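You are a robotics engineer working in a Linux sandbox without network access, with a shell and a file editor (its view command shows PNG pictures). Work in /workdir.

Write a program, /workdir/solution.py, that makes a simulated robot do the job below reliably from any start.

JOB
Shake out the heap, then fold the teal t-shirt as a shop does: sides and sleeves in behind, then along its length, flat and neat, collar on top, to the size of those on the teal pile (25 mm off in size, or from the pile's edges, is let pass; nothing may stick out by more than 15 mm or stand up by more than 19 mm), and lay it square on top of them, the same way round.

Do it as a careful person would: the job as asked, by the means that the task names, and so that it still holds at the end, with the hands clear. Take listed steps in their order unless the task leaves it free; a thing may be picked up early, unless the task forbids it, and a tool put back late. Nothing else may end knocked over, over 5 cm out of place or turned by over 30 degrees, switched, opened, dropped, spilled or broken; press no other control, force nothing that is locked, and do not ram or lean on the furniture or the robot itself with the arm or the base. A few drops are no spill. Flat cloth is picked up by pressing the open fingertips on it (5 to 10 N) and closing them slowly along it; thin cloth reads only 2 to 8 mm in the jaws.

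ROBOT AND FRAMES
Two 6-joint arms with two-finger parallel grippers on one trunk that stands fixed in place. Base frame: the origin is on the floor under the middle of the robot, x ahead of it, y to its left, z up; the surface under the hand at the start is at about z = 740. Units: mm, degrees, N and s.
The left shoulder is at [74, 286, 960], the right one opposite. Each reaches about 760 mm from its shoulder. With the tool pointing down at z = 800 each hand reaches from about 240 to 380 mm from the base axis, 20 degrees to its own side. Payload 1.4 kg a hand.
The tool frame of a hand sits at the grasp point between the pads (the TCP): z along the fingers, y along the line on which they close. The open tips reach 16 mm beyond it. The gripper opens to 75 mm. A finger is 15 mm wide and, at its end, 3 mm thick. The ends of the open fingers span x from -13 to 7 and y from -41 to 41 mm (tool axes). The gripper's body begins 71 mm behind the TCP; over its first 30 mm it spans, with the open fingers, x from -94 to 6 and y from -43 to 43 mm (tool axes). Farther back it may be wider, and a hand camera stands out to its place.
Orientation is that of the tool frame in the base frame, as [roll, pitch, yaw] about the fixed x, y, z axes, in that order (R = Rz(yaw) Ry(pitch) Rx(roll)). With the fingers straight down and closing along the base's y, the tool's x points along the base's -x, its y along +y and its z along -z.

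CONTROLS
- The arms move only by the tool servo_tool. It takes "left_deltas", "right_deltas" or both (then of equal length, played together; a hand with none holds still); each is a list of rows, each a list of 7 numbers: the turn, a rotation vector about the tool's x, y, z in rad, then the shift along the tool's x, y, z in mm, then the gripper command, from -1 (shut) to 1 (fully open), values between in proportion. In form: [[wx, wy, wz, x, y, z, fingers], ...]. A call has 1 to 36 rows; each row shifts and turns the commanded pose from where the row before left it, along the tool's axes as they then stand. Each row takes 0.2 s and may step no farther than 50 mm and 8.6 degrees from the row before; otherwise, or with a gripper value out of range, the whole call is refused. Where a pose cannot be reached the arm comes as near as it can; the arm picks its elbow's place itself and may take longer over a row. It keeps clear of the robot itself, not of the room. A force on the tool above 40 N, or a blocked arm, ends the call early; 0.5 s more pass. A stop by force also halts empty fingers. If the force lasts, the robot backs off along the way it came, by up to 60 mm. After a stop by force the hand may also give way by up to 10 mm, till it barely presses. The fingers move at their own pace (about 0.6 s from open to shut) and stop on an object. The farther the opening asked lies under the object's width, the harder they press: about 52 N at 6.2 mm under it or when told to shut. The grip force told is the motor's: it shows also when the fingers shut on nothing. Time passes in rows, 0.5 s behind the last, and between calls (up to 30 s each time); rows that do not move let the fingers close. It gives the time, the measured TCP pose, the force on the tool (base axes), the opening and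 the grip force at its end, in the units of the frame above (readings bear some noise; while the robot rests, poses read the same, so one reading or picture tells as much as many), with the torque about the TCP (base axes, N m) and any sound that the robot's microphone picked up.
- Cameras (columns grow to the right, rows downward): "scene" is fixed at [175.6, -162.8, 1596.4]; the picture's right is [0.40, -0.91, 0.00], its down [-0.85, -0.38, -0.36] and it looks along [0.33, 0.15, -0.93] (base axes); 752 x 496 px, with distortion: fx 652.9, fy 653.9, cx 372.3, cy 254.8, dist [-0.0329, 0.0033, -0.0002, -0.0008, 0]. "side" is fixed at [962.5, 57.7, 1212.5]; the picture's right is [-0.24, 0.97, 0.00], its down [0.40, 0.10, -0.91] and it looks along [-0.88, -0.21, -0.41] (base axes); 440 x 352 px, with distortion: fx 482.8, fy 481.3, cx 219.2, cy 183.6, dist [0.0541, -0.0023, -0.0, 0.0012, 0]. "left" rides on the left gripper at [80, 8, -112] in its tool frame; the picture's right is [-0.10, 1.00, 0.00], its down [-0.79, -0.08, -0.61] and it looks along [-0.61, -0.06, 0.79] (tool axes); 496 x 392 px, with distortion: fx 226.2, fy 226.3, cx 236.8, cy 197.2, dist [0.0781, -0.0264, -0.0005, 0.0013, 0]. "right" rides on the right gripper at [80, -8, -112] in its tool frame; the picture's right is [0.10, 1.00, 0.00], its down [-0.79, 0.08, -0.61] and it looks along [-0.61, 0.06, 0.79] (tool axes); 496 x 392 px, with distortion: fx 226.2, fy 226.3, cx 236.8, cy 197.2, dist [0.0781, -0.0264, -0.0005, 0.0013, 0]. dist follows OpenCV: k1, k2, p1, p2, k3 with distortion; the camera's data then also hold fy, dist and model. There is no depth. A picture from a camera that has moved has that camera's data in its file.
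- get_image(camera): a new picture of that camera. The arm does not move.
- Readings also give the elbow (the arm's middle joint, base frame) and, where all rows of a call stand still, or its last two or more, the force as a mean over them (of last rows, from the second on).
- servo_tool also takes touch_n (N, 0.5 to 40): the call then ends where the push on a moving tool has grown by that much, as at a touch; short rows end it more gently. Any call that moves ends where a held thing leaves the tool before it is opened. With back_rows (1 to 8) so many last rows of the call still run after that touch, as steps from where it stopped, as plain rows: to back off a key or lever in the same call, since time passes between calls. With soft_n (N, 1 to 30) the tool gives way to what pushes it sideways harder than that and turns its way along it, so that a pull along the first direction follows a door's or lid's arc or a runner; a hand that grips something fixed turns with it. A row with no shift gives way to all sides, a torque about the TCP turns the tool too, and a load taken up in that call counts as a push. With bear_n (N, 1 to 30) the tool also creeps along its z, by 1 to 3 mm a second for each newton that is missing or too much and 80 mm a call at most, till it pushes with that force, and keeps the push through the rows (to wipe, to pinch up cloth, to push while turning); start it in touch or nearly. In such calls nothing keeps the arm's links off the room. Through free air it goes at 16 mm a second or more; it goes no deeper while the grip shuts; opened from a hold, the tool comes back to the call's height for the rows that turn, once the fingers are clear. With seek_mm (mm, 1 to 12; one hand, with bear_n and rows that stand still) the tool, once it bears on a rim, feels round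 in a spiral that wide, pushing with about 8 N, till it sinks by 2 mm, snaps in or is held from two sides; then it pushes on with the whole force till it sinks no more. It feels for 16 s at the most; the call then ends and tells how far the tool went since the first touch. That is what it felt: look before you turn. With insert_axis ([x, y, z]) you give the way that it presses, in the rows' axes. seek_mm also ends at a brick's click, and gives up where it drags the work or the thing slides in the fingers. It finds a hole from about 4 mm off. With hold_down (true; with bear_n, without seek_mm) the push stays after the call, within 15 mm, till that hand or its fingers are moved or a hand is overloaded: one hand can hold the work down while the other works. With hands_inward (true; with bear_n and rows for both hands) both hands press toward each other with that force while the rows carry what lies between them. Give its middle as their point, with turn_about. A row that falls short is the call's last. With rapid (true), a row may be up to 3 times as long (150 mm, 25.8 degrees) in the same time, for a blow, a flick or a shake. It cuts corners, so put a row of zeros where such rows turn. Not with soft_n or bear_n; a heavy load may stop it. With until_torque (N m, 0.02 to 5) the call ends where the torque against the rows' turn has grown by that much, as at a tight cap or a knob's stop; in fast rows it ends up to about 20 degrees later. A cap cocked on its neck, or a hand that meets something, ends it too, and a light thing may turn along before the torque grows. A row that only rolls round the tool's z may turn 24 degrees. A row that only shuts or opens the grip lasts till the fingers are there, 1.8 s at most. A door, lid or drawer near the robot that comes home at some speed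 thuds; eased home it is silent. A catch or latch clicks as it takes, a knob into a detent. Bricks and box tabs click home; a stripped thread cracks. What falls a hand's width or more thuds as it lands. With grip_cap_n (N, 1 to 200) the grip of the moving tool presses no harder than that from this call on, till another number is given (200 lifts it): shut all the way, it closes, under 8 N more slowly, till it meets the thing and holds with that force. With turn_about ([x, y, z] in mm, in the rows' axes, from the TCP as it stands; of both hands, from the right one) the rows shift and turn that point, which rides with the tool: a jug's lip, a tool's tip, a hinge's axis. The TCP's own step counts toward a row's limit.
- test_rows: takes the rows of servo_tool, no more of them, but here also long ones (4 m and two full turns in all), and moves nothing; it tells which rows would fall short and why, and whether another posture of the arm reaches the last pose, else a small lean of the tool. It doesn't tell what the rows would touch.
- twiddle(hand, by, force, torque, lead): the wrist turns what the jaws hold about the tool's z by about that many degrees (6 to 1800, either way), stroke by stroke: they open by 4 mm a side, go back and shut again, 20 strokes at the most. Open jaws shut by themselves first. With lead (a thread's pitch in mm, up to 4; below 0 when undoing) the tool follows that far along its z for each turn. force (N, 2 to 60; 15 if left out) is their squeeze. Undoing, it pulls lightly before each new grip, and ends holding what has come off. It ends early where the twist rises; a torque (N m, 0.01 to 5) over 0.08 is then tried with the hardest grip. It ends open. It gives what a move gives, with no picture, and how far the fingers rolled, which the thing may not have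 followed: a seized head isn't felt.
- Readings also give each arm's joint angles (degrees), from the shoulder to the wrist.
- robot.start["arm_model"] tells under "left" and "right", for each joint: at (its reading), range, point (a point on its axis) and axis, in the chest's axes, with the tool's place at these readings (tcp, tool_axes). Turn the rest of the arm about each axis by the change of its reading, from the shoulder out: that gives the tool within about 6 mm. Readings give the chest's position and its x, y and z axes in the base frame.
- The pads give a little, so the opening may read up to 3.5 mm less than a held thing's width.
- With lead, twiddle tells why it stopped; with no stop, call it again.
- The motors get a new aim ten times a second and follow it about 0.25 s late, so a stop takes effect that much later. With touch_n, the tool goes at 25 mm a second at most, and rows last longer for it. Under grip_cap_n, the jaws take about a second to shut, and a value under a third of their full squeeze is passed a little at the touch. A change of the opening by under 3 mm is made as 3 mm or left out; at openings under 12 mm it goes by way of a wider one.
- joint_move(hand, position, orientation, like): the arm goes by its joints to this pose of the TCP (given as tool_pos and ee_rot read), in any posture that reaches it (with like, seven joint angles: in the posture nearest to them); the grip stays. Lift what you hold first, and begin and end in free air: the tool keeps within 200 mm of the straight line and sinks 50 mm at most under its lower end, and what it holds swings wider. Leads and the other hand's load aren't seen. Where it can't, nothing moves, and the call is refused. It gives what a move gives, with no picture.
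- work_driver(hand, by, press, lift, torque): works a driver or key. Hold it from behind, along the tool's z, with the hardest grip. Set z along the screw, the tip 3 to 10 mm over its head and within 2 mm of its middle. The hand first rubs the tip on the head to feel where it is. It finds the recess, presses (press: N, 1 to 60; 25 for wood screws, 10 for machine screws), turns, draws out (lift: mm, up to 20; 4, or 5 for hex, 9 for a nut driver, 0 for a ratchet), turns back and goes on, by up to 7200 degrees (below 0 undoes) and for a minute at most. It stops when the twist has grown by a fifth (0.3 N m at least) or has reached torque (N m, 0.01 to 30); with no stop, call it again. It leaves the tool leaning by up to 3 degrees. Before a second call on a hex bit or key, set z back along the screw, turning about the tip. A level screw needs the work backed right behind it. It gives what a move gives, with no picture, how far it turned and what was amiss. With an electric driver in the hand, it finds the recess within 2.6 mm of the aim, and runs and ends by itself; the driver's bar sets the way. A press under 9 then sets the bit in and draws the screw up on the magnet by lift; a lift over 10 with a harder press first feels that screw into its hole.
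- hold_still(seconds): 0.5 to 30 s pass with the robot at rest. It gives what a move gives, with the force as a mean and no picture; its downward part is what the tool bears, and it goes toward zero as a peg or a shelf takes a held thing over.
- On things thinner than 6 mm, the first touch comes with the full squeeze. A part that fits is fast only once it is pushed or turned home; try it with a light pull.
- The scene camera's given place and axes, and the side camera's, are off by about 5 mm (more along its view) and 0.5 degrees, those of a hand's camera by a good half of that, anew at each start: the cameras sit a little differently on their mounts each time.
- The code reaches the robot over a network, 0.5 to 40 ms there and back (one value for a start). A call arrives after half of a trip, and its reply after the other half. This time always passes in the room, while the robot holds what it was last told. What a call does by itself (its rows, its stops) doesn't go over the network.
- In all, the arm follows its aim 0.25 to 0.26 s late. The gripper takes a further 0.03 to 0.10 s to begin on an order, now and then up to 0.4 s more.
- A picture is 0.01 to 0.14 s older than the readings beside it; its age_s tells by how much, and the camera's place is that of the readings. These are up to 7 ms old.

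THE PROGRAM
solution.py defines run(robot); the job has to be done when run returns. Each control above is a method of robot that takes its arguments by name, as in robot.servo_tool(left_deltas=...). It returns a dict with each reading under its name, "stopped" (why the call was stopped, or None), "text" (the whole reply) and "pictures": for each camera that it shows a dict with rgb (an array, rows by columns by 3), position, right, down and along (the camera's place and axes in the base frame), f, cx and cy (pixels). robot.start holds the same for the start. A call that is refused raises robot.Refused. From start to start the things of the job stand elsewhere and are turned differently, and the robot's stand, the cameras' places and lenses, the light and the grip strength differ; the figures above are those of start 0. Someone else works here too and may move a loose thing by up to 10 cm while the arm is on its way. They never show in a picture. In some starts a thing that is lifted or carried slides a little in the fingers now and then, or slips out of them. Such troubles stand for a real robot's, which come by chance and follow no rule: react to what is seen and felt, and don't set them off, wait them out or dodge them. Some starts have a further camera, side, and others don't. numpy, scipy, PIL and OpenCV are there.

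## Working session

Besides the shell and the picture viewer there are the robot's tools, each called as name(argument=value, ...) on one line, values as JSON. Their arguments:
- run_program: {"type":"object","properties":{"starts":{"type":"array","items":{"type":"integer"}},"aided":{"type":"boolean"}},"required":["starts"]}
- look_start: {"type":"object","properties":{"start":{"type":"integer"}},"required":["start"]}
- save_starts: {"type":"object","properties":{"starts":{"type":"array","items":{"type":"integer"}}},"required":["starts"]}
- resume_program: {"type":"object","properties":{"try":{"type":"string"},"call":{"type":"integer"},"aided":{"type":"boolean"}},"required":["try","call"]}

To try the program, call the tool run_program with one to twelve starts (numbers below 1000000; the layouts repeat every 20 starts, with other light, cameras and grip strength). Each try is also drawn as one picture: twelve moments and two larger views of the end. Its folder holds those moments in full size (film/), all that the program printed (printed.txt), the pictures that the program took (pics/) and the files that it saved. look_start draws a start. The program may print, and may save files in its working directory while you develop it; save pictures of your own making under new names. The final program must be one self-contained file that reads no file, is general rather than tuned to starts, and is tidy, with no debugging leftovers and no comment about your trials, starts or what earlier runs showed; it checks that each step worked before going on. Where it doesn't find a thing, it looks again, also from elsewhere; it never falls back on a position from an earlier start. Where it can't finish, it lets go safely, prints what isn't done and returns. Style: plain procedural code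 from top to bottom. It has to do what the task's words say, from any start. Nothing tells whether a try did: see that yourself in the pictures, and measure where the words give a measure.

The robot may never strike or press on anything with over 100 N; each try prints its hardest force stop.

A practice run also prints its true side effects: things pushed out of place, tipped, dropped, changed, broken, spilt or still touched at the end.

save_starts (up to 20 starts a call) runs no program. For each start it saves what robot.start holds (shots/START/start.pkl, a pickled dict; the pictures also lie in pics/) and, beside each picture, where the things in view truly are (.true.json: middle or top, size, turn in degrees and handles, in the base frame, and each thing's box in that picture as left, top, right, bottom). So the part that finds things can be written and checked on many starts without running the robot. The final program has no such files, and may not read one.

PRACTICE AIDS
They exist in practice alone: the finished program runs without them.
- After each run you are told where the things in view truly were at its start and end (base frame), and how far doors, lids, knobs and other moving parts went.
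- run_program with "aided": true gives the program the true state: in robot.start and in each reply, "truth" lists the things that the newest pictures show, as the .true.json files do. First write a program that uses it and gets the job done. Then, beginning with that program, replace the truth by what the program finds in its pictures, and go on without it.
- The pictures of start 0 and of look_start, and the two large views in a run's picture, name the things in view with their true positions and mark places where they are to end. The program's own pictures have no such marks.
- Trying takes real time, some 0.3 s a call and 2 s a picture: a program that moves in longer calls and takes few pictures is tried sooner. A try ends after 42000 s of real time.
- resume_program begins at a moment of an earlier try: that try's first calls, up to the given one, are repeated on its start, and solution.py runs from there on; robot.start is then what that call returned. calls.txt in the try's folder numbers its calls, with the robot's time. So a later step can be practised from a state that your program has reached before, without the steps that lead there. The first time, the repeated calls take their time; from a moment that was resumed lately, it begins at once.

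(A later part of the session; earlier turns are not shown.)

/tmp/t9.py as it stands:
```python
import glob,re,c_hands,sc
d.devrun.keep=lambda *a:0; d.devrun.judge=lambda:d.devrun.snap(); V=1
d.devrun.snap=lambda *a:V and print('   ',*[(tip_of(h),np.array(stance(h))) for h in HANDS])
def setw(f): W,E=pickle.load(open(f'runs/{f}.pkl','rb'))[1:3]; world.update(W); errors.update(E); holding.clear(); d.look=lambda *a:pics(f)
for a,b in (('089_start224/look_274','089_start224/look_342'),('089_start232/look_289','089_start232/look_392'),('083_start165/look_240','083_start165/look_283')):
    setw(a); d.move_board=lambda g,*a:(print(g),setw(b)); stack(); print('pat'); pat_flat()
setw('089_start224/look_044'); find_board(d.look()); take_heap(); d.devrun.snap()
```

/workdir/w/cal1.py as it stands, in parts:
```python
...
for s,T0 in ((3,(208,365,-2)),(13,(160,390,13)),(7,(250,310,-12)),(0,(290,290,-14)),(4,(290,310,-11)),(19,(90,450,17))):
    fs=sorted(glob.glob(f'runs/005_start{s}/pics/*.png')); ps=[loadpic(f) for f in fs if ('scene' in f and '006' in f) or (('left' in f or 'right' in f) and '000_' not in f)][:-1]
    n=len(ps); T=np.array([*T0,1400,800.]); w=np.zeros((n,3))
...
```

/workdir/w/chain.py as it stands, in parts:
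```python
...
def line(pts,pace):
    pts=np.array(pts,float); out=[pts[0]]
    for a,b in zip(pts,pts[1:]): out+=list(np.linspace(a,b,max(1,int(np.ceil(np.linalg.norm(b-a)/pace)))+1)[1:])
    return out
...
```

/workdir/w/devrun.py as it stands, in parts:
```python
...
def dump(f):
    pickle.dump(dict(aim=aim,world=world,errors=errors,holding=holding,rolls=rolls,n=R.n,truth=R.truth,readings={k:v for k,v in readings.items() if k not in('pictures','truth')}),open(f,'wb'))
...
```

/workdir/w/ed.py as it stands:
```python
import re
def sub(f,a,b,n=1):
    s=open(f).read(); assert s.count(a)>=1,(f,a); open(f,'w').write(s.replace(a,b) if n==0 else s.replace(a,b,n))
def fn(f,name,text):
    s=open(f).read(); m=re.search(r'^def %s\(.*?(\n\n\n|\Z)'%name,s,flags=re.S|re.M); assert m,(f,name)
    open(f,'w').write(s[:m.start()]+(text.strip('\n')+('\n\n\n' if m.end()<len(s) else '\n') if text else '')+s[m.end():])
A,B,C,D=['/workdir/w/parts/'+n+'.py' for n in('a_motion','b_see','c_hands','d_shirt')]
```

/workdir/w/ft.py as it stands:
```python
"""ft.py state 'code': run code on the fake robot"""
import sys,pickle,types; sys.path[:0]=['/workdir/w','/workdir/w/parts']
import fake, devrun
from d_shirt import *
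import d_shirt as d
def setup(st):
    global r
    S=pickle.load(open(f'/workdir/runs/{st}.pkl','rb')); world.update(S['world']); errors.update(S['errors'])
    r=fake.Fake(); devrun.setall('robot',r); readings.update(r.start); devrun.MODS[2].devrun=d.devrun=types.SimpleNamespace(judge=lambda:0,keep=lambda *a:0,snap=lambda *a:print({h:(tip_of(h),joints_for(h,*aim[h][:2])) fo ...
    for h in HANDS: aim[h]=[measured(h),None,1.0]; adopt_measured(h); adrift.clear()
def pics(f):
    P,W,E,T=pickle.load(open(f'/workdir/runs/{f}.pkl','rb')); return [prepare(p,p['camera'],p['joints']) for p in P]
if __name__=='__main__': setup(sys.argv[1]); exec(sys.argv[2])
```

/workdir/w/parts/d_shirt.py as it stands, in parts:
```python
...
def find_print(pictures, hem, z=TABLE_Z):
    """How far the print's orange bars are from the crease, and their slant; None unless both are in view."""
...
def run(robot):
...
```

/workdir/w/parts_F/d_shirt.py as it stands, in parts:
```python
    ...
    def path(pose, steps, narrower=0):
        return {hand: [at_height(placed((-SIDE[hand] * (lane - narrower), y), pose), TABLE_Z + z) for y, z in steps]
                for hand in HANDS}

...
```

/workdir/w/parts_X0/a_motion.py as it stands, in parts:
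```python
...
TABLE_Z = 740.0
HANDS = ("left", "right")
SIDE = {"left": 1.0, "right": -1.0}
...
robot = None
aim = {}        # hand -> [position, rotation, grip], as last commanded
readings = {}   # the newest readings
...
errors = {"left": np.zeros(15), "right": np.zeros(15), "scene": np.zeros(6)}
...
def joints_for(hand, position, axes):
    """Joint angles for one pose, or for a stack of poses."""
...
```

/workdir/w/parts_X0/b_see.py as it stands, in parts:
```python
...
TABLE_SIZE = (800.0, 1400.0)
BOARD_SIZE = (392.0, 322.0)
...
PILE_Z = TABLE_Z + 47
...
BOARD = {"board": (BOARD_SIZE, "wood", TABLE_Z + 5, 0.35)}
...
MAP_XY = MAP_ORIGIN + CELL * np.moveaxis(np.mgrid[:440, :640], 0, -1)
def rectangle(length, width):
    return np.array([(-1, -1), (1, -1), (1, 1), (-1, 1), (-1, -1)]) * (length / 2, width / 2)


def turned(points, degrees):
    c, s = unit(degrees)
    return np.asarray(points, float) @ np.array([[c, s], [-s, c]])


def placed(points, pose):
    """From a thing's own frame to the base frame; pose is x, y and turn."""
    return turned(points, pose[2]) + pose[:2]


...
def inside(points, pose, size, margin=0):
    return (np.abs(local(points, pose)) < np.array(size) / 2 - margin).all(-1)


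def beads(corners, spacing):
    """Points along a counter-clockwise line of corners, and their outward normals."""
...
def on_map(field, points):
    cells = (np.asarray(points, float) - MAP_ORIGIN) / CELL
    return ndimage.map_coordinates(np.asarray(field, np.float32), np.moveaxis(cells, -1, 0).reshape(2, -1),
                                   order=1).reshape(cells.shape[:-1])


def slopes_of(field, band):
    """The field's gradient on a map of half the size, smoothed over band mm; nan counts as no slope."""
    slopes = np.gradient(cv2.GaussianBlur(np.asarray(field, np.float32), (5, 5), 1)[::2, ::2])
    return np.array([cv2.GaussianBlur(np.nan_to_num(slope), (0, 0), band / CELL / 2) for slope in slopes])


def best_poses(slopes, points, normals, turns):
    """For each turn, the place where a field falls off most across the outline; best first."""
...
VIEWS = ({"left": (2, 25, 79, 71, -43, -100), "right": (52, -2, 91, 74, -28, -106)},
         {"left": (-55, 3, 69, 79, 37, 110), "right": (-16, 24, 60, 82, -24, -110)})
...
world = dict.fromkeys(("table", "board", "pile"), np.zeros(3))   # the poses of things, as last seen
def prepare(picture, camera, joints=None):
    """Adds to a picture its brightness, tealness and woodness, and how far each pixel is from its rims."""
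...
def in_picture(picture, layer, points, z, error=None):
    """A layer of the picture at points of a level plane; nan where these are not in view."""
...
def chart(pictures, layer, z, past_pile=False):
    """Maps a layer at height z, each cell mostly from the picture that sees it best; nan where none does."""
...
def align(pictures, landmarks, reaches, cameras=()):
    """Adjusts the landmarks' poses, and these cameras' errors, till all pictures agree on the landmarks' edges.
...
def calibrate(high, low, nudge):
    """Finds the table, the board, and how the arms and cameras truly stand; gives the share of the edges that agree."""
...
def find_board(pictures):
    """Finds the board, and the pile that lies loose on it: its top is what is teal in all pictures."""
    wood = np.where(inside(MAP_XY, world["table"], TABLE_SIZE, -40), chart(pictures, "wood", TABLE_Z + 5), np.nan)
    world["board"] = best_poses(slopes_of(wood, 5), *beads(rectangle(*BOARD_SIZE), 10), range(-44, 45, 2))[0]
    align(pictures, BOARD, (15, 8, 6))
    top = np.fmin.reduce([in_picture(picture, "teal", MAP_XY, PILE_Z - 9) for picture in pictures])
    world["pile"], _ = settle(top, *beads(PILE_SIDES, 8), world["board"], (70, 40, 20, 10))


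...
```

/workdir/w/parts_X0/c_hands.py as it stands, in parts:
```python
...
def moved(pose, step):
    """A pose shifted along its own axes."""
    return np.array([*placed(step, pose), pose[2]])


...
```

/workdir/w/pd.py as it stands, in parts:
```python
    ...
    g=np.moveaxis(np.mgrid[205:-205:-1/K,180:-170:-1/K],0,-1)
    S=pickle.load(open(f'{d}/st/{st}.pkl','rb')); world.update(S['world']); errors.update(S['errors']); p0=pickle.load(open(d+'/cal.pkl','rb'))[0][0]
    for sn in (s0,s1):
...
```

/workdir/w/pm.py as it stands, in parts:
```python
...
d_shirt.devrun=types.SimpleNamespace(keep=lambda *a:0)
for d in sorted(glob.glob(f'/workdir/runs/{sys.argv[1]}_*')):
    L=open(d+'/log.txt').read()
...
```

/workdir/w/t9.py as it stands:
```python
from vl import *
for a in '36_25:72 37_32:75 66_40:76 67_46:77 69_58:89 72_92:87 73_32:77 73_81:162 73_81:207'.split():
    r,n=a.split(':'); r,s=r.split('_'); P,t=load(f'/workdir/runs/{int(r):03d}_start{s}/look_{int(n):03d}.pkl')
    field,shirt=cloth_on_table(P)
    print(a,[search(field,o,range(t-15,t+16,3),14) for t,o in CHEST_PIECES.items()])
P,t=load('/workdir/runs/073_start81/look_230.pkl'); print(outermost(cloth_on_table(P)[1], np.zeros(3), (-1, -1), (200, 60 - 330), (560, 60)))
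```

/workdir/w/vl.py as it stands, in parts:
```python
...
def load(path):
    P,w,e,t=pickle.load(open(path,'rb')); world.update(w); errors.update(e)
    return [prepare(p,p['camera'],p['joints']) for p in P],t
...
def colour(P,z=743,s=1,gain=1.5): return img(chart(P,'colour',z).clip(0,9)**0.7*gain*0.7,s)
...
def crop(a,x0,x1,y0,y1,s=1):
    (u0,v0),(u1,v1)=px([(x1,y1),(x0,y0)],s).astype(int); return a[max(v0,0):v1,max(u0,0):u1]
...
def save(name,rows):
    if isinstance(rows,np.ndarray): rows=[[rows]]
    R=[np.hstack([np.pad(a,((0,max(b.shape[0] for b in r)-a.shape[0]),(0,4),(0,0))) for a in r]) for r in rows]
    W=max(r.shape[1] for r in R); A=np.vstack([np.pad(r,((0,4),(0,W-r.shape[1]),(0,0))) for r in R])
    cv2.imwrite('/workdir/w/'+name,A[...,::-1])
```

```bash
cd /workdir; sed -i "s#(('089_start224/look_274'.*)):#(('093_start304/look_272','093_start304/look_346'),)*1:#" /tmp/t9.py; grep -n 'LOOK\|MARK' runs/093_start304/log.txt | tail -22 | tr '\n' ' '; python3 w/ft.py 077_start130/st/116 "$(cat /tmp/t9.py)" 2>&1 | cut -c1-200 | tail -45
cat > w/cm.py <<'E'
"""cm.py RUN [starts]: rebuilds the looks of a clean run from its pics/ and measures the end state"""
from vl import *
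import json,types,d_shirt,resource,time
d_shirt.devrun=types.SimpleNamespace(keep=lambda *a:0,judge=lambda:0)
def pic(f,joints=None):
    cam=f[:-4].split('_')[-1]; return prepare({**json.load(open(f[:-3]+'json')),'rgb':cv2.imread(f)[...,::-1]},cam,joints)
def joints_of(f):
    """joint readings of a hand picture from its camera's place"""
    h=f[:-4].split('_')[-1]; J=json.load(open(f[:-3]+'json')); A=np.array([J['right'],J['down'],J['along']]).T; s=SIDE[h]
    M=Rotation.from_matrix(np.array([[-0.10*s,1,0],[-0.79,-0.08*s,-0.61],[-0.61,-0.06*s,0.79]]).T).as_matrix()
    R=A@M.T; return joints_for(h,np.array(J['position'])-R@(80,8*s,-112),R)
def rebuild(d):
    F=sorted((f for f in glob.glob(d+'/pics/*.png') if not os.path.basename(f).startswith('000') and 'side' not in f),key=lambda f:int(os.path.basename(f).split('_')[0]))
    kind=[]
    for f in F:
        h=f[:-4].split('_')[-1]
        kind.append('s' if h=='scene' else next((f'{h[0]}{k}' for k in (0,1) if np.abs(joints_of(f)-VIEWS[k][h]).max()<6),'p'))
    looks=[F[i:i+4] for i in range(len(F)) if kind[i:i+4]==['l0','r0','l1','r1']]
    get=lambda L:[pic(f,np.array(VIEWS[k//2][HANDS[k%2]],float)) for k,f in enumerate(L)]
    if os.path.exists(d+'/cal.pkl'):
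        w,e=pickle.load(open(d+'/cal.pkl','rb')); world.update(w); errors.update(e)
    else:
        high=[pic(F[0])]+get(looks[0]); low=[pic(f,joints_of(f)) for f in F[5:13]]
        assert any(calibrate(high,low,n)>0.83 for n in ((0,0,0),(35,0,0),(-35,0,0),(0,35,0),(0,-35,0)))
        find_board(high[1:]); pickle.dump((dict(world),dict(errors)),open(d+'/cal.pkl','wb'))
    return F,kind,looks,get
g=np.moveaxis(np.mgrid[-235:236,-195:196],0,-1).astype(float)
def size(m):
    lab,_=ndimage.label(ndimage.binary_opening(m,iterations=2)); m=lab==1+np.bincount(lab.ravel())[1:].argmax(); q=g[m]
    t=min(np.arange(-12,12.1,.5),key=lambda t:np.ptp(turned(q[::3],-t),axis=0).prod())
    return 'size',np.ptp(turned(q,-t),axis=0).round(),'turn',t,'beyond f,l,n,r',np.r_[q.max(0),-q.min(0)]-(186,143,186,143)
if __name__=='__main__':
    ims=[]
    for d in sorted(glob.glob(f'/workdir/runs/{sys.argv[1]}_*')):
        if sys.argv[2:] and d.split('start')[-1] not in sys.argv[2:]: continue
        F,kind,looks,get=rebuild(d); p0=world['pile']; P=get(looks[-1]); find_board(P); pile=world['pile']
        print(d[-3:],len(looks),'looks; pile moved',pile-p0)
        z=PILE_Z+14; V=[in_picture(p,'teal',placed(g,pile),z) for p in P]
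        print('   hands',*size(np.fmin.reduce(V)>0.6),'print',d_shirt.find_print(P,d_shirt.moved(pile,(64,0))-(0,0,90),PILE_Z))
        C=chart(P,'colour',z+8); a=np.dstack([on_map(C[...,k],placed(g,pile)) for k in range(3)])
        a=np.ascontiguousarray((np.nan_to_num(a).clip(0,9)**0.7*1.2*255).clip(0,255).astype(np.uint8)[::-1,::-1])
        cv2.rectangle(a,(195-143,235-186),(195+143,235+186),(255,255,0),1); cv2.putText(a,d[-3:],(5,20),0,.6,(255,0,0),2); ims.append(a)
    save('o.png',[ims[i:i+4] for i in range(0,len(ims),4)]); print('rss',resource.getrusage(0).ru_maxrss/1024)
E
cd w; time python3 cm.py 093; python3 -c "
import cv2;print(cv2.imread('/workdir/runs/093_start304/film/11_541s.png').shape,cv2.imread('/workdir/runs/093_start304/film.png').shape)"
```

```text
134:MARK fold_first_side 129 07:33:32 140:LOOK 138 155:MARK fold_second_side 150 07:37:11 161:LOOK 159 172:MARK swing_round 167 07:40:32 178:LOOK 176 214:MARK fold_length 219 08:00:30 220:LOOK 228 241:MARK push_away 263 08:08:52 247:LOOK 272 281:LOOK 295 313:LOOK 318 341:LOOK 339 345:LOOK 346 368:MARK stack 390 08:20:03 383:MARK pat_flat 409 08:22:19 389:LOOK 418 392:MARK check_pile 418 08:22:34 426:LOOK 443 458:LOOK 466 484:LOOK 486 485:MARK put_board_back 486 08:29:18 packet [618.6 -23.1   1.8] 90.0 -0.058013937282229436 [[-138, -139, -139, -138, -138, -140, -140, -139, -140, -141, -141, -138, -131, -132], [137, 138, 139, 140, 140, 141, 141, 137, 136, 136, 136, 135
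[ 375.6 -326.1    0. ]
[400.6 -26.1   0. ]
follow [618.6 -23.1   1.8] [619.3 -23.3   1.9] 1.0
    (array([652.3,  99.3, 741. ]), array([-58.1,  60. ])) (array([ 660.3, -143.6,  741. ]), array([61.9, 63. ]))
    (array([656.2,  71.4, 741. ]), array([-58.1,  57. ])) (array([ 662.4, -115.5,  741. ]), array([61.9, 57. ]))
grips {'left': array([ 34. , 107.5, 724. ]), 'right': array([  34. , -107.5,  724. ])}
    (array([624.7,  86.4, 824. ]), array([-58.1,  60. ])) (array([ 631.9, -132.5,  824. ]), array([61.9, 60. ]))
    (array([488.9,  77.4, 969. ]), array([-67.3,  60. ])) (array([ 460.9, -139.8,  969. ]), array([52.7, 60. ]))
    (array([419.4,  86.3, 969. ]), array([-72.3,  60. ])) (array([ 391.5, -130.9,  969. ]), array([57.7, 60. ]))
    (array([303.4, 101.2, 836. ]), array([-77.3,  36. ])) (array([ 275.5, -116. ,  836. ]), array([62.7, 36. ]))
    (array([268.7, 105.7, 786. ]), array([-77.3,  30. ])) (array([ 240.7, -111.5,  786. ]), array([62.7, 27. ]))
    (array([268.7, 105.7, 786. ]), array([-77.3,  30. ])) (array([ 240.3, -178. ,  836. ]), array([72.7, 27. ]))
    (array([268.7, 105.7, 786. ]), array([-77.3,  30. ])) (array([247.9, -95.3, 774. ]), array([62.7, 15. ]))
    (array([285. , 170.2, 836. ]), array([-77.3,  27. ])) (array([247.9, -95.3, 774. ]), array([62.7, 15. ]))
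    (array([285. , 170.2, 836. ]), array([-77.3,  27. ])) (array([247.9, -95.3, 836. ]), array([62.7, 24. ]))
    (array([ 414. ,  198.9, 1004. ]), array([-70.,  27.])) (array([ 414. , -196.1, 1004. ]), array([70., 27.]))
pat
    (array([296. ,  98.7, 852. ]), array([-97.3,  27. ])) (array([ 270. , -103.7,  852. ]), array([82.7, 27. ]))
    (array([297.1, 107.6, 852. ]), array([-97.3,  27. ])) (array([ 268.8, -112.6,  852. ]), array([82.7, 27. ]))
    (array([334.8, 102.8, 852. ]), array([-97.3,  27. ])) (array([ 306.5, -117.4,  852. ]), array([82.7, 27. ]))
    (array([404.3,  93.8, 852. ]), array([-97.3,  27. ])) (array([ 375.9, -126.4,  852. ]), array([82.7, 27. ]))
    (array([473.7,  84.9, 852. ]), array([-97.3,  27. ])) (array([ 445.4, -135.3,  852. ]), array([82.7, 27. ]))
    (array([ 339.6,  259.5, 1096.8]), array([-5.5, 29.2])) (array([ 405.7, -654.6, 1140. ]), array([-30.,  48.]))
300 27 looks; pile moved [ 2.4 -2.2  5.5]
   hands size [379. 310.] turn 0.5 beyond f,l,n,r [ 23.  29. -15.  -6.] print (111.0, 0.08914728682170424)
304 16 looks; pile moved [-36.  -20.7  -3.9]
   hands size [372. 314.] turn 0.5 beyond f,l,n,r [ 22.  40. -22. -12.] print (107.0, 0.1513742071881606)
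306 16 looks; pile moved [-24.8 -13.8   0.1]
   hands size [378. 309.] turn -0.5 beyond f,l,n,r [ 19.  25. -14.   0.] print (107.0, 0.06719367588932845)
308 16 looks; pile moved [-6.9 -4.6  1.2]
   hands size [379. 308.] turn -1.0 beyond f,l,n,r [13. 13. -7. 10.] print (110.0, 0.024388402295377965)
309 16 looks; pile moved [-16.3 -29.9   5.9]
   hands size [381. 327.] turn 0.0 beyond f,l,n,r [ 29.  50. -20.  -9.] print (112.0, 0.03807641633728565)
311 16 looks; pile moved [ -9.9 -23.5   3.4]
   hands size [372. 311.] turn 0.5 beyond f,l,n,r [ 11.  32. -11.  -7.] print (105.0, 0.08630323165206928)
313 30 looks; pile moved [ 0.  11.7  5.7]
   hands size [377. 315.] turn -1.0 beyond f,l,n,r [ 14.  11. -10.  19.] print (102.0, 0.0863360323886645)
rss 288.7265625
(400, 640, 3) (1000, 1280, 3)
real	1m21.511s
user	1m29.043s
sys	0m0.764s
```

```bash
cd /workdir/w; python3 - <<'E'
s=open('cm.py').read()
a=s.index("        F,kind,looks,get=rebuild(d); p0"); b=s.index("        z=PILE_Z+14")
s=s[:a]+'''        F,kind,looks,get=rebuild(d); b0=world['board']; last=None
        for k in range(len(looks)-1,0,-1):
            find_board(get(looks[k]))
            if last is None: print(d.split('start')[-1],len(looks),'looks; board moved',world['board']-b0)
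            elif np.linalg.norm(world['board']-last)<12 and abs(last[1])<150: break
            last=world['board']
        P=get(looks[k+1]); pile=world['pile']; print('   look',os.path.basename(looks[k+1][0]),'pile',pile)
'''+s[b:]
open('cm.py','w').write(s)
E
time python3 cm.py 093; python3 pm.py 093
```

```text
300 27 looks; board moved [19.7 15.2  4.5]
   look 813_left.png pile [399.1  11.2  -2.5]
   hands size [327. 251.] turn -2.0 beyond f,l,n,r [-26.   1. -19. -28.] print (85.0, -0.01078799249530832)
304 16 looks; board moved [-12.2  -0.8  -2.9]
   look 448_left.png pile [409.8 -19.1  -7.2]
   hands size [364. 294.] turn -1.0 beyond f,l,n,r [-7. -2.  0. 11.] print (105.0, 0.09873592091402714)
306 16 looks; board moved [-4.6  3.8 -0.8]
   look 451_left.png pile [382.9  19.6   4.7]
   hands size [377. 301.] turn 0.0 beyond f,l,n,r [-5.  2. 10. 13.] print (112.0, 0.09233449477351997)
308 16 looks; board moved [ 3.5 -2.6  1.2]
   look 445_left.png pile [386.6  60.7   0.5]
   hands size [379. 302.] turn 0.0 beyond f,l,n,r [ 1.  0.  6. 16.] print (113.0, 0.007333279312860431)
309 16 looks; board moved [6.1 2.2 2.4]
   look 455_left.png pile [393.1   3.    1.9]
   hands size [373. 303.] turn 0.5 beyond f,l,n,r [ 5.  4. -4. 13.] print (109.0, 0.05119299305345756)
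311 16 looks; board moved [ 2.6 -0.9  4.3]
   look 446_left.png pile [400.3  29.   -1.7]
   hands size [373. 311.] turn 1.0 beyond f,l,n,r [-2.  8.  4. 17.] print (108.0, 0.09468438538205955)
313 30 looks; board moved [ 9.2 -4.2  3.8]
   look 676_left.png pile [389.5 104.3   0.8]
   hands size [382. 317.] turn -0.5 beyond f,l,n,r [ 6. 16.  3. 15.] print (105.0, 0.1784959226819696)
rss 225.75390625
300 777 size [357. 291.] turn -1.0 beyond far,left,near,right [-11.   2.  -3.   4.] print (86.0, -0.03050065876152903)
300 834 size [387. 296.] turn 0.0 beyond far,left,near,right [15.  5.  0.  5.] print (108.0, 0.007707509881422323)
304 352 size [363. 284.] turn -1.5 beyond far,left,near,right [-6. -9. -3.  7.] print (88.0, 0.00830039525691645)
304 409 size [378. 298.] turn 0.0 beyond far,left,near,right [ 6. -1.  0. 13.] print (104.0, 0.0650810429880186)
306 355 size [357. 285.] turn -1.5 beyond far,left,near,right [-11.   0.  -4.  -1.] print (86.0, -0.025164690382082633)
306 412 size [384. 304.] turn 0.0 beyond far,left,near,right [ 2.  4. 10. 14.] print (106.5, -7.047216349685374e-05)
308 349 size [363. 292.] turn -0.5 beyond far,left,near,right [-4. -3. -5.  9.] print (89.0, 0.026416337285901672)
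308 406 size [385. 307.] turn -2.5 beyond far,left,near,right [ 7.  3.  8. 21.] print (108.5, 0.016314305849189404)
309 359 size [366. 290.] turn -3.0 beyond far,left,near,right [-1. -3. -3.  8.] print (90.0, -0.027075098814229336)
309 416 size [392. 309.] turn -0.5 beyond far,left,near,right [20.  2.  0. 22.] print (109.0, 0.05731225296442622)
311 351 size [359. 289.] turn 0.5 beyond far,left,near,right [-10.  -2.  -3.   4.] print (87.0, -5.815911561235436e-16)
311 408 size [380. 306.] turn -1.0 beyond far,left,near,right [ 5.  8.  4. 12.] print (104.0, 0.018254702436015343)
313 571 size [357. 283.] turn 0.0 beyond far,left,near,right [-11.  -4.  -4.   1.] print (87.0, 0.022002635046112513)
313 628 size [388. 313.] turn -2.5 beyond far,left,near,right [10. 16.  2. 16.] print (103.0, 0.12424242424242393)
real	0m22.856s
user	0m22.214s
sys	0m1.832s
```

View /workdir/w/o.png

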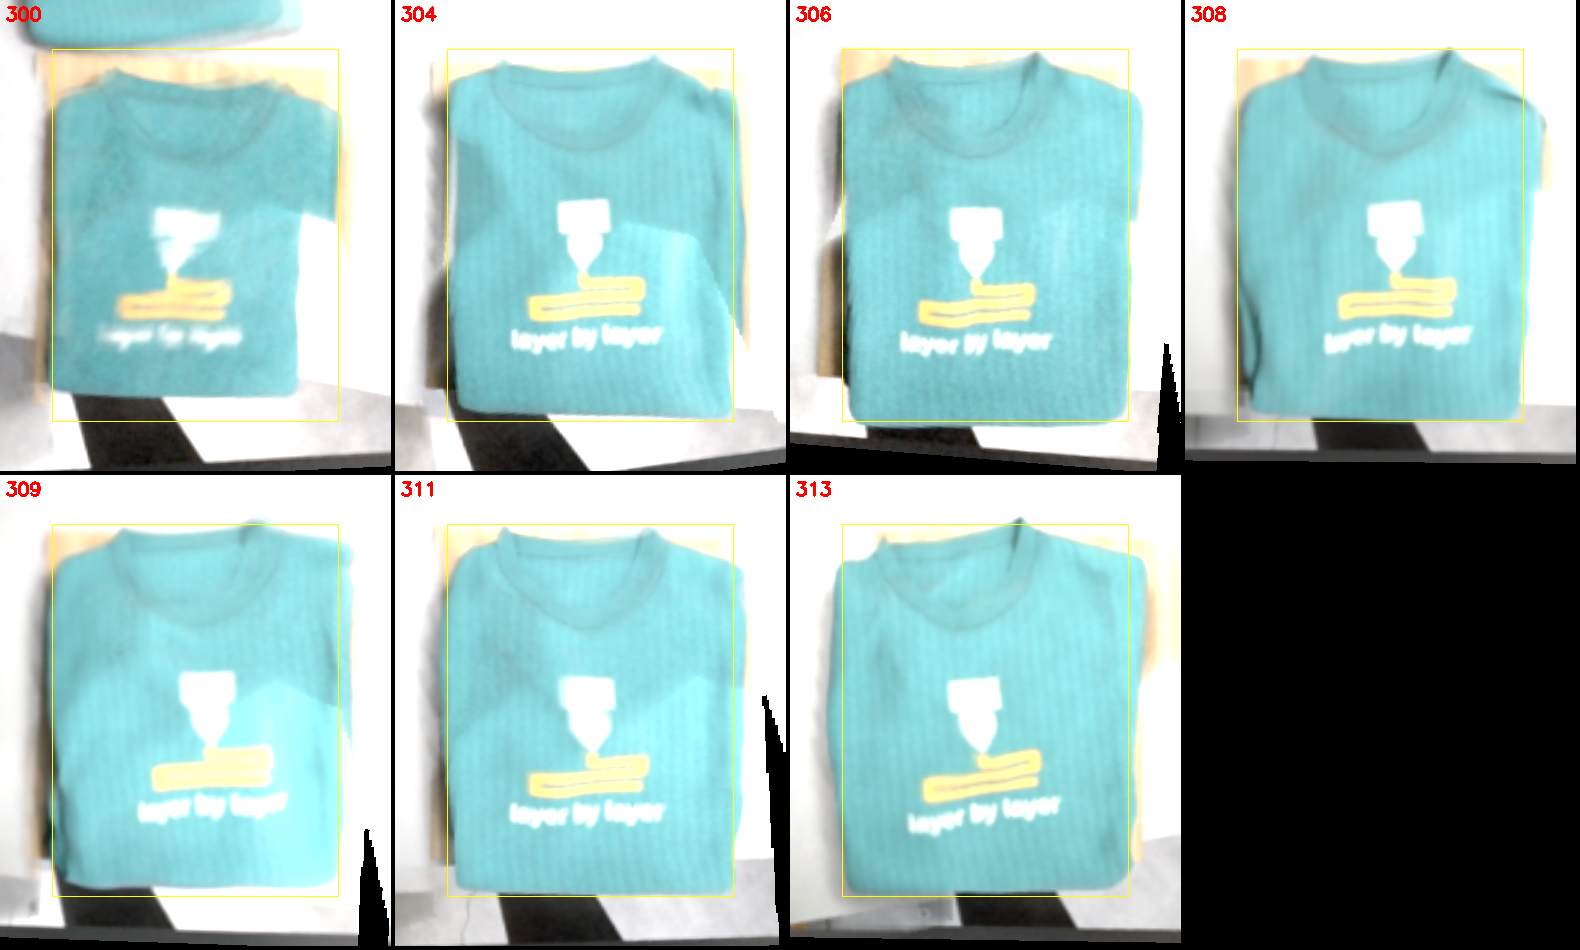

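```bash
cd /workdir/w; cat > /tmp/b1.py <<'E'
from cm import *
F,kind,looks,get=rebuild('/workdir/runs/093_start300'); R=[]
for k in (22,23,24):
    P=get(looks[k]); find_board(P); a=colour(P,745,2); b=img(chart(P,'wood',745),2)
    for i in (a,b): line(i,placed(rectangle(*BOARD_SIZE),world['board']),s=2)
    R.append([crop(i,100,800,-450,300,2) for i in (a,b)])
save('o.png',list(map(list,zip(*R))))
E
PYTHONPATH=. python3 /tmp/b1.py
```

```text
Traceback (most recent call last):
  File "/tmp/b1.py", line 1, in <module>
    from cm import *
  File "/workdir/w/cm.py", line 2, in <module>
    from vl import *
  File "/workdir/w/vl.py", line 2, in <module>
    import numpy as np, cv2, glob, importlib, os
ModuleNotFoundError: No module named 'cv2'
```

View /workdir/w/o.png

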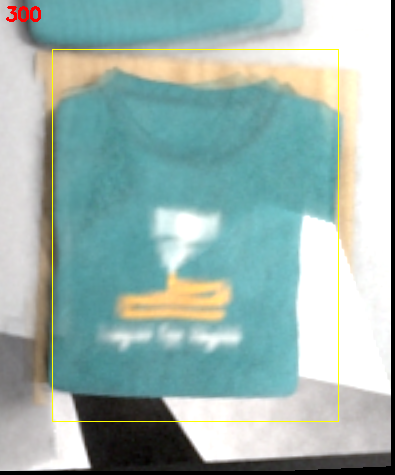

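```bash
cd /workdir/w; python3 - < /tmp/b1.py
```

```text
(no output)
```

View /workdir/w/o.png

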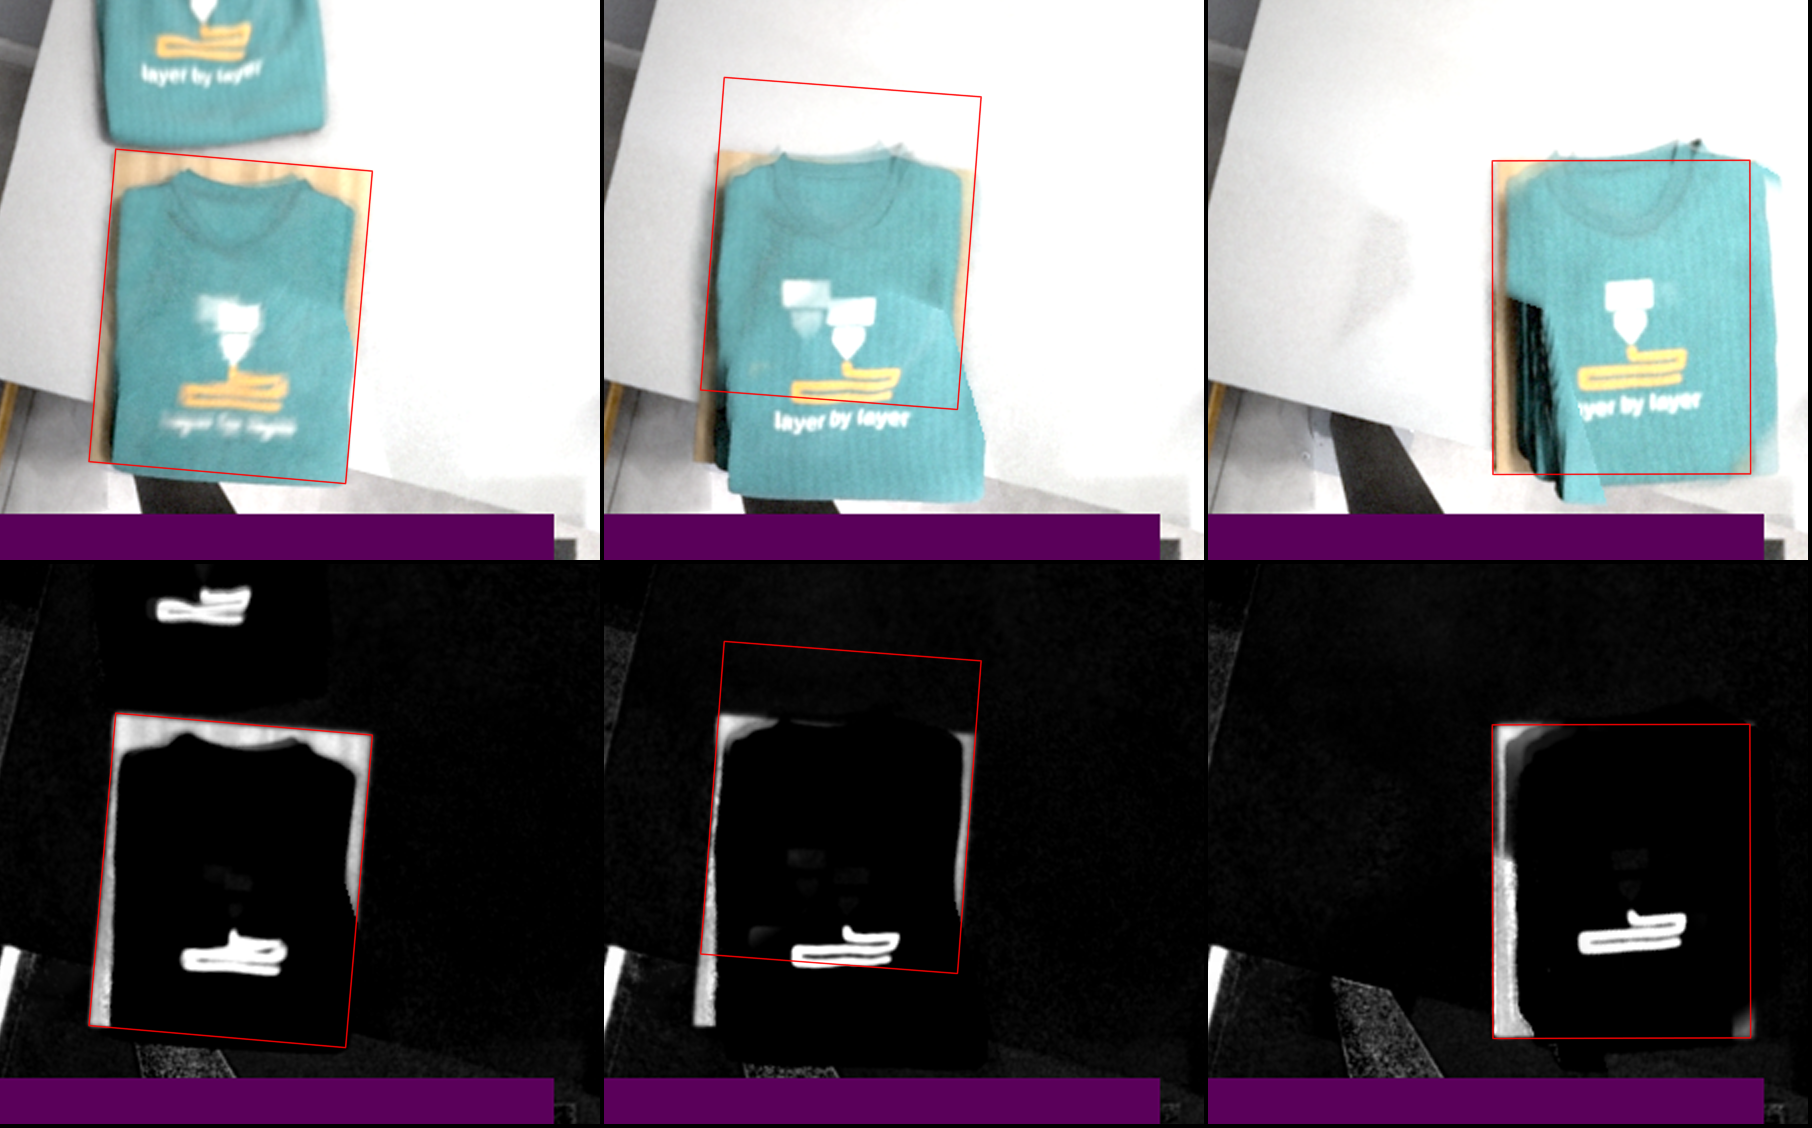

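```bash
cd /workdir/w; cat > /tmp/e.py <<'E'
from ed import *
sub(B,'''    wood = np.where(inside(MAP_XY, world["table"], TABLE_SIZE, -40), chart(pictures, "wood", TABLE_Z + 5), np.nan)
''','''    bare = ~ndimage.binary_fill_holes(chart(pictures, "teal", TABLE_Z + 5) > 0.6)   # the print looks like wood
    wood = np.where(inside(MAP_XY, world["table"], TABLE_SIZE, -40), bare * chart(pictures, "wood", TABLE_Z + 5), np.nan)
''')
E
python3 - < /tmp/e.py; cat > /tmp/b2.py <<'E'
from cm import *
def old(pictures):
    wood = np.where(inside(MAP_XY, world["table"], TABLE_SIZE, -40), chart(pictures, "wood", TABLE_Z + 5), np.nan)
    world["board"] = best_poses(slopes_of(wood, 5), *beads(rectangle(*BOARD_SIZE), 10), range(-44, 45, 2))[0]
    align(pictures, BOARD, (15, 8, 6)); return world['board']
for d in sorted(glob.glob('/workdir/runs/09'+sys.argv[1]+'_*')):
    n=0;mx=0
    for f in sorted(glob.glob(d+'/look_*.pkl'))[1:]:
        P,_=load(f)
        if len(P)!=4 or np.abs(P[0]['joints']-VIEWS[0]['left']).max()>1: continue
        a=old(P); find_board(P); b=world['board']; n+=1
        if np.abs(a-b).max()>3: print(f[-28:],a,b,world['pile'])
        elif np.abs(world['pile']-b).max()>32: print(' pile off',f[-28:],b,world['pile'])
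    print(d[-3:],n)
E
(python3 - 2 < /tmp/b2.py > /tmp/o2.txt &  python3 - 3 < /tmp/b2.py > /tmp/o3.txt; wait); cat /tmp/o2.txt /tmp/o3.txt
```

```text
 pile off s/092_start176/look_1019.pkl [ 381.  -598.9   -1.2] [ 349.  -613.3    3. ]
 pile off ns/092_start176/look_414.pkl [387.7  50.6   0.1] [434.4  70.3   3.1]
 pile off ns/092_start176/look_429.pkl [388.   50.6   0. ] [434.3  77.9   3.5]
 pile off ns/092_start176/look_483.pkl [ 385.6 -423.4   -2. ] [ 352.  -420.6    1.3]
 pile off ns/092_start176/look_505.pkl [ 382.9 -597.7   -1.1] [ 343.2 -601.     5.8]
 pile off ns/092_start176/look_929.pkl [389.9  30.5   0.7] [352.4  38.6   3.3]
 pile off ns/092_start176/look_944.pkl [389.8  30.4   0.8] [352.8  37.2   2.5]
176 32
 pile off ns/092_start261/look_419.pkl [395.5  -2.5  -2.4] [359.7  10.1   3.4]
 pile off ns/092_start261/look_434.pkl [395.5  -2.6  -2.4] [359.6  10.1   3.3]
 pile off ns/092_start261/look_465.pkl [ 375.4 -231.6   -5.1] [ 433.4 -252.    -1.9]
 pile off ns/092_start261/look_488.pkl [ 346.  -475.7   -5.4] [ 311.8 -477.7   -3. ]
 pile off ns/092_start261/look_508.pkl [ 346.3 -600.4   -1.4] [ 311.3 -617.4    2.4]
261 18
267 15
 pile off ns/092_start274/look_423.pkl [389.9  52.1   3.2] [346.4  44.1   5.5]
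 pile off ns/092_start274/look_448.pkl [ 452.4 -185.3    3.4] [ 413.5 -173.4    9.1]
 pile off ns/092_start274/look_470.pkl [ 496.9 -379.1    3.2] [ 464.8 -368.1    5.1]
 pile off ns/092_start274/look_488.pkl [ 501.2 -359.5    5. ] [ 469.  -348.7    7. ]
 pile off ns/092_start274/look_506.pkl [ 517.2 -377.2    9.8] [ 483.9 -368.7   12.2]
274 16
 pile off s/092_start278/look_1041.pkl [381.7  43.4   1.1] [436.1  45.6  -2.3]
 pile off s/092_start278/look_1056.pkl [381.8  43.6   1.2] [434.4  45.8  -1.3]
 pile off s/092_start278/look_1087.pkl [ 387.1 -197.2    0.8] [ 355.  -207.1   -1.2]
 pile off s/092_start278/look_1110.pkl [ 380.1 -428.6   -4.3] [ 339.3 -422.5   -5.1]
 pile off s/092_start278/look_1131.pkl [ 375.2 -592.7   -4.6] [ 333.8 -613.2   -0.2]
 pile off ns/092_start278/look_509.pkl [382.4  42.7   1.6] [445.2  41.2  14. ]
 pile off ns/092_start278/look_524.pkl [382.3  43.2   1.6] [443.2  40.   12.8]
 pile off ns/092_start278/look_555.pkl [ 387.5 -191.6    1.5] [ 348.3 -176.6    5.7]
 pile off ns/092_start278/look_578.pkl [ 376.3 -423.3   -5.8] [ 338.  -422.9   -4.8]
 pile off ns/092_start278/look_600.pkl [ 372.5 -591.3   -5.6] [ 330.7 -606.3   -1.8]
278 38
 pile off ns/092_start282/look_412.pkl [390.1  35.4  -0.8] [358.   46.7   6.1]
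282 15
ns/093_start300/look_843.pkl [496.9   5.2  -4.3] [405.9  12.8  -4.7] [379.2  10.3  -0.6]
300 26
304 15
 pile off ns/093_start306/look_421.pkl [389.9  21.3   2.1] [350.   11.7   4.6]
306 15
308 15
309 15
 pile off ns/093_start311/look_417.pkl [410.1  27.1  -2.6] [376.2  21.4  -2.5]
311 15
 pile off ns/093_start313/look_540.pkl [393.5  16.3   1.1] [382.5  54.1   2.2]
 pile off ns/093_start313/look_558.pkl [399.5  65.4   0.2] [389.2 104.5   0.8]
 pile off ns/093_start313/look_565.pkl [399.7  65.4   0.2] [389.5 104.6   0.8]
 pile off ns/093_start313/look_637.pkl [399.2  65.6   0.3] [372.6 101.   -2.1]
313 29
```

```bash
cd /workdir; python3 w/build.py; cat w/fake.py; cat > /tmp/r1.py <<'E'
import sys,glob,json,os,cv2,numpy as np,time
sys.path[:0]=['/workdir/w','/workdir/w/parts','/workdir']
import fake, solution as S
d='/workdir/runs/093_start304/pics/'
F=sorted(os.path.basename(f) for f in glob.glob(d+'*.png'))[4:]
F=[f for i,f in enumerate(F) if 'side' not in f and 'side' not in F[i-1] and f[:3] not in('438','439','441','442')]
class R(fake.Fake):
    def get_image(s,camera):
        f=F.pop(0); assert camera in f,(camera,f)
        return {'pictures':{camera:{**json.load(open(d+f[:-3]+'json')),'rgb':cv2.imread(d+f)[...,::-1]}}}
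r=R()
for n,L in (('take_shoulders',750),('take_one_side',398),('fold_first_side',595),('fold_second_side',2000),('swing_round',2000),('fold_length',2000),('push_away',2000),('stack',2000),('pat_flat',2000),('check_pile',2000),('put_board_back',2000)):
    def mk(f,n,L):
        def g(): r.L=L; print(n,len(F),round(time.process_time())); f()
        g.__name__=n; return g
    setattr(S,n,mk(getattr(S,n),n,L))
S.run(r); print('end',F,S.readings['time_s'])
E
python3 /tmp/r1.py 2>&1 | tail -30; rm -rf __pycache__
```

```text
1461 lines; longest 137
"""a robot that just follows, to catch errors in the code"""
import sys,pickle,os; sys.path.insert(0,'/workdir/w'); sys.path.insert(0,'/workdir/w/parts')
from a_motion import *
import a_motion as c
class Fake:
    class Refused(Exception): pass
    def __init__(s,length=640):
        s.p={h:list(pose_for(h,REST[h]))+[1.] for h in HANDS}; s.t=0; s.start=s.rd(); s.L=length
    def rd(s):
        r={'stopped':None,'text':'','time_s':round(s.t,1)}
        P={h:s.p[h][0].copy() for h in HANDS}
        if len(holding)==2:
            d=P['left']-P['right']; n=np.linalg.norm(d)
            if n>s.L: P['left']-=d/n*(n-s.L)/2; P['right']+=d/n*(n-s.L)/2
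        for h in HANDS:
            r[h+'_tool_pos']=P[h]; r[h+'_ee_rot']=Rotation.from_matrix(s.p[h][1]).as_euler('xyz',degrees=True); r[h+'_grip_width']=max(3.0,37.5*(s.p[h][2]+1)); r[h+'_contact_force']=[0,0,max(0,749-P[h][2])*.3]
        return r
    def servo_tool(s,rapid=False,**k):
        import caps; worst=(999,)
        for i in range(len(k.get('left_deltas') or k.get('right_deltas'))):
          worst=min(worst,caps.clearance(*[joints_for(h,*s.p[h][:2]) for h in HANDS])+(i,s.p['left'][0].round(),s.p['right'][0].round()),key=lambda w:w[0])
          for h in HANDS:
            for row in k.get(h+'_deltas',[])[i:i+1]:
                assert np.linalg.norm(row[3:6])<(150 if rapid else 50) and np.degrees(np.linalg.norm(row[:3]))<(25.8 if rapid else 8.6),row
                p,A,g=s.p[h]; s.p[h]=[p+A@row[3:6],A@Rotation.from_rotvec(row[:3]).as_matrix(),row[6]]
                q=joints_for(h,*s.p[h][:2]); assert np.linalg.norm(pose_for(h,q)[0]-s.p[h][0])<.5 and (q>JOINT_LOW-4).all() and (q<JOINT_HIGH+4).all(),(h,q)
        if worst[0]<30: print('   CLASH?',round(worst[0]),*worst[1:])
        s.t+=.5+.2*len(k.get('left_deltas') or k.get('right_deltas')); return s.rd()
Traceback (most recent call last):
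  File "/tmp/r1.py", line 17, in <module>
    S.run(r); print('end',F,S.readings['time_s'])
    ~~~~~^^^
  File "/workdir/solution.py", line 1452, in run
    wake(robot)
    ~~~~^^^^^^^
  File "/workdir/solution.py", line 1437, in wake
    go_to_rest(HANDS, {hand: joints_for(hand, at_height(aim[hand][0], max(aim[hand][0][2], 1000)), aim[hand][1])
    ~~~~~~~~~~^^^^^^^^^^^^^^^^^^^^^^^^^^^^^^^^^^^^^^^^^^^^^^^^^^^^^^^^^^^^^^^^^^^^^^^^^^^^^^^^^^^^^^^^^^^^^^^^^^
  File "/workdir/solution.py", line 208, in go_to_rest
    set_anew(hands)
    ~~~~~~~~^^^^^^^
  File "/workdir/solution.py", line 196, in set_anew
    readings.update(robot.joint_move(hand=hand, position=position.tolist(),
                    ^^^^^^^^^^^^^^^^
AttributeError: 'R' object has no attribute 'joint_move'
```

```bash
cd /workdir; sed -i "s#^r=R()#    def joint_move(s,hand,position,orientation):\n        s.p[hand][:2]=np.array(position),S.Rotation.from_euler('xyz',orientation,degrees=True).as_matrix(); return s.rd()\nfake.holding=S.holding; r=R()#" /tmp/r1.py; python3 -B /tmp/r1.py 2>&1 | tail -30; grep -n "print(\|devrun" solution.py; sed -n 1,22p solution.py
```

```text
  File "/workdir/solution.py", line 1457, in <genexpr>
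    if not any(fold_and_stack() for _ in range(6) if readings["time_s"] < PATIENCE):
               ~~~~~~~~~~~~~~^^
  File "/workdir/solution.py", line 1445, in fold_and_stack
    and insist(push_away) and insist(stack)):
        ~~~~~~^^^^^^^^^^^
  File "/workdir/solution.py", line 1425, in insist
    return any(attempt(step) for _ in range(times))
  File "/workdir/solution.py", line 1425, in <genexpr>
    return any(attempt(step) for _ in range(times))
               ~~~~~~~^^^^^^
  File "/workdir/solution.py", line 1416, in attempt
    step()
    ~~~~^^
  File "/tmp/r1.py", line 16, in g
    def g(): r.L=L; print(n,len(F),round(time.process_time())); f()
                                                                ~^^
  File "/workdir/solution.py", line 1313, in push_away
    packet, width, _ = find_packet(look())
                                   ~~~~^^
  File "/workdir/solution.py", line 504, in look
    pictures += [take_picture(hand) for hand in hands]
                 ~~~~~~~~~~~~^^^^^^
  File "/workdir/solution.py", line 496, in take_picture
    return prepare(robot.get_image(camera=camera)["pictures"][camera], camera, joints)
                   ~~~~~~~~~~~~~~~^^^^^^^^^^^^^^^
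  File "/tmp/r1.py", line 9, in get_image
    f=F.pop(0); assert camera in f,(camera,f)
                       ^^^^^^^^^^^
AssertionError: ('left', '246_scene.png')
917:def shows_print(pictures, pose):
1043:        if share > 0.45 and abs(pose[2] - turn) < 12 and not shows_print(pictures, pose):
1098:    if min(hem_share, top_share) < 0.55 or skewed or shows_print(pictures, top):
1180:def find_print(pictures, hem, z=TABLE_Z):
1244:        distance, slant = find_print([take_picture("scene")], hem) or (ABOVE_CREASE + (y + 30 - PAST_HEM) / 2, 0)
1260:    distance, _ = find_print(pictures, moved(packet, (250, 0)) - (0, 0, 90)) or (0, 0)
1380:    distance, _ = find_print(pictures, moved(world["pile"], (64, 0)) - (0, 0, 90), PILE_Z) or (0, 0)
1418:            print(f"{step.__name__}: {trouble}")
1454:        print("Not done: the shirt is untouched, as the table and the pile were not found.")
1458:        print("Not done: the shirt does not lie neatly folded on the pile.")
1460:        print("Not done: the pile is not back in its place.")
"""Shakes out a heaped t-shirt, folds it as a shop does and lays it on the pile.

The cameras first find the table and the pile, and by them how the soft arms truly stand. The pile's board is slid
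aside. The shirt is shaken and regripped till it hangs by its shoulders, laid on its face with one side folded in, and
the other side is turned over. The chest is rolled over the hem. The board is brought before the folded shirt, which
is drawn up onto the pile and patted flat, and then the board is slid back to where it stood.
"""
import re
from contextlib import suppress
from itertools import islice

import cv2
import numpy as np
from scipy import ndimage
from scipy.optimize import least_squares
from scipy.spatial.transform import Rotation

TABLE_Z = 740.0
HANDS = ("left", "right")
SIDE = {"left": 1.0, "right": -1.0}
UP = np.array([0.0, 0.0, 1.0])
```

```bash
cd /workdir; sed -i "s#('438',#('246','438',#" /tmp/r1.py; python3 -B /tmp/r1.py 2>&1 | tail -30
```

```text
take_shoulders 61 12
take_one_side 57 14
fold_first_side 55 14
fold_second_side 55 15
swing_round 51 16
fold_length 47 16
push_away 40 18
stack 36 19
pat_flat 16 24
check_pile 16 25
put_board_back 12 25
end [] 447.1
```

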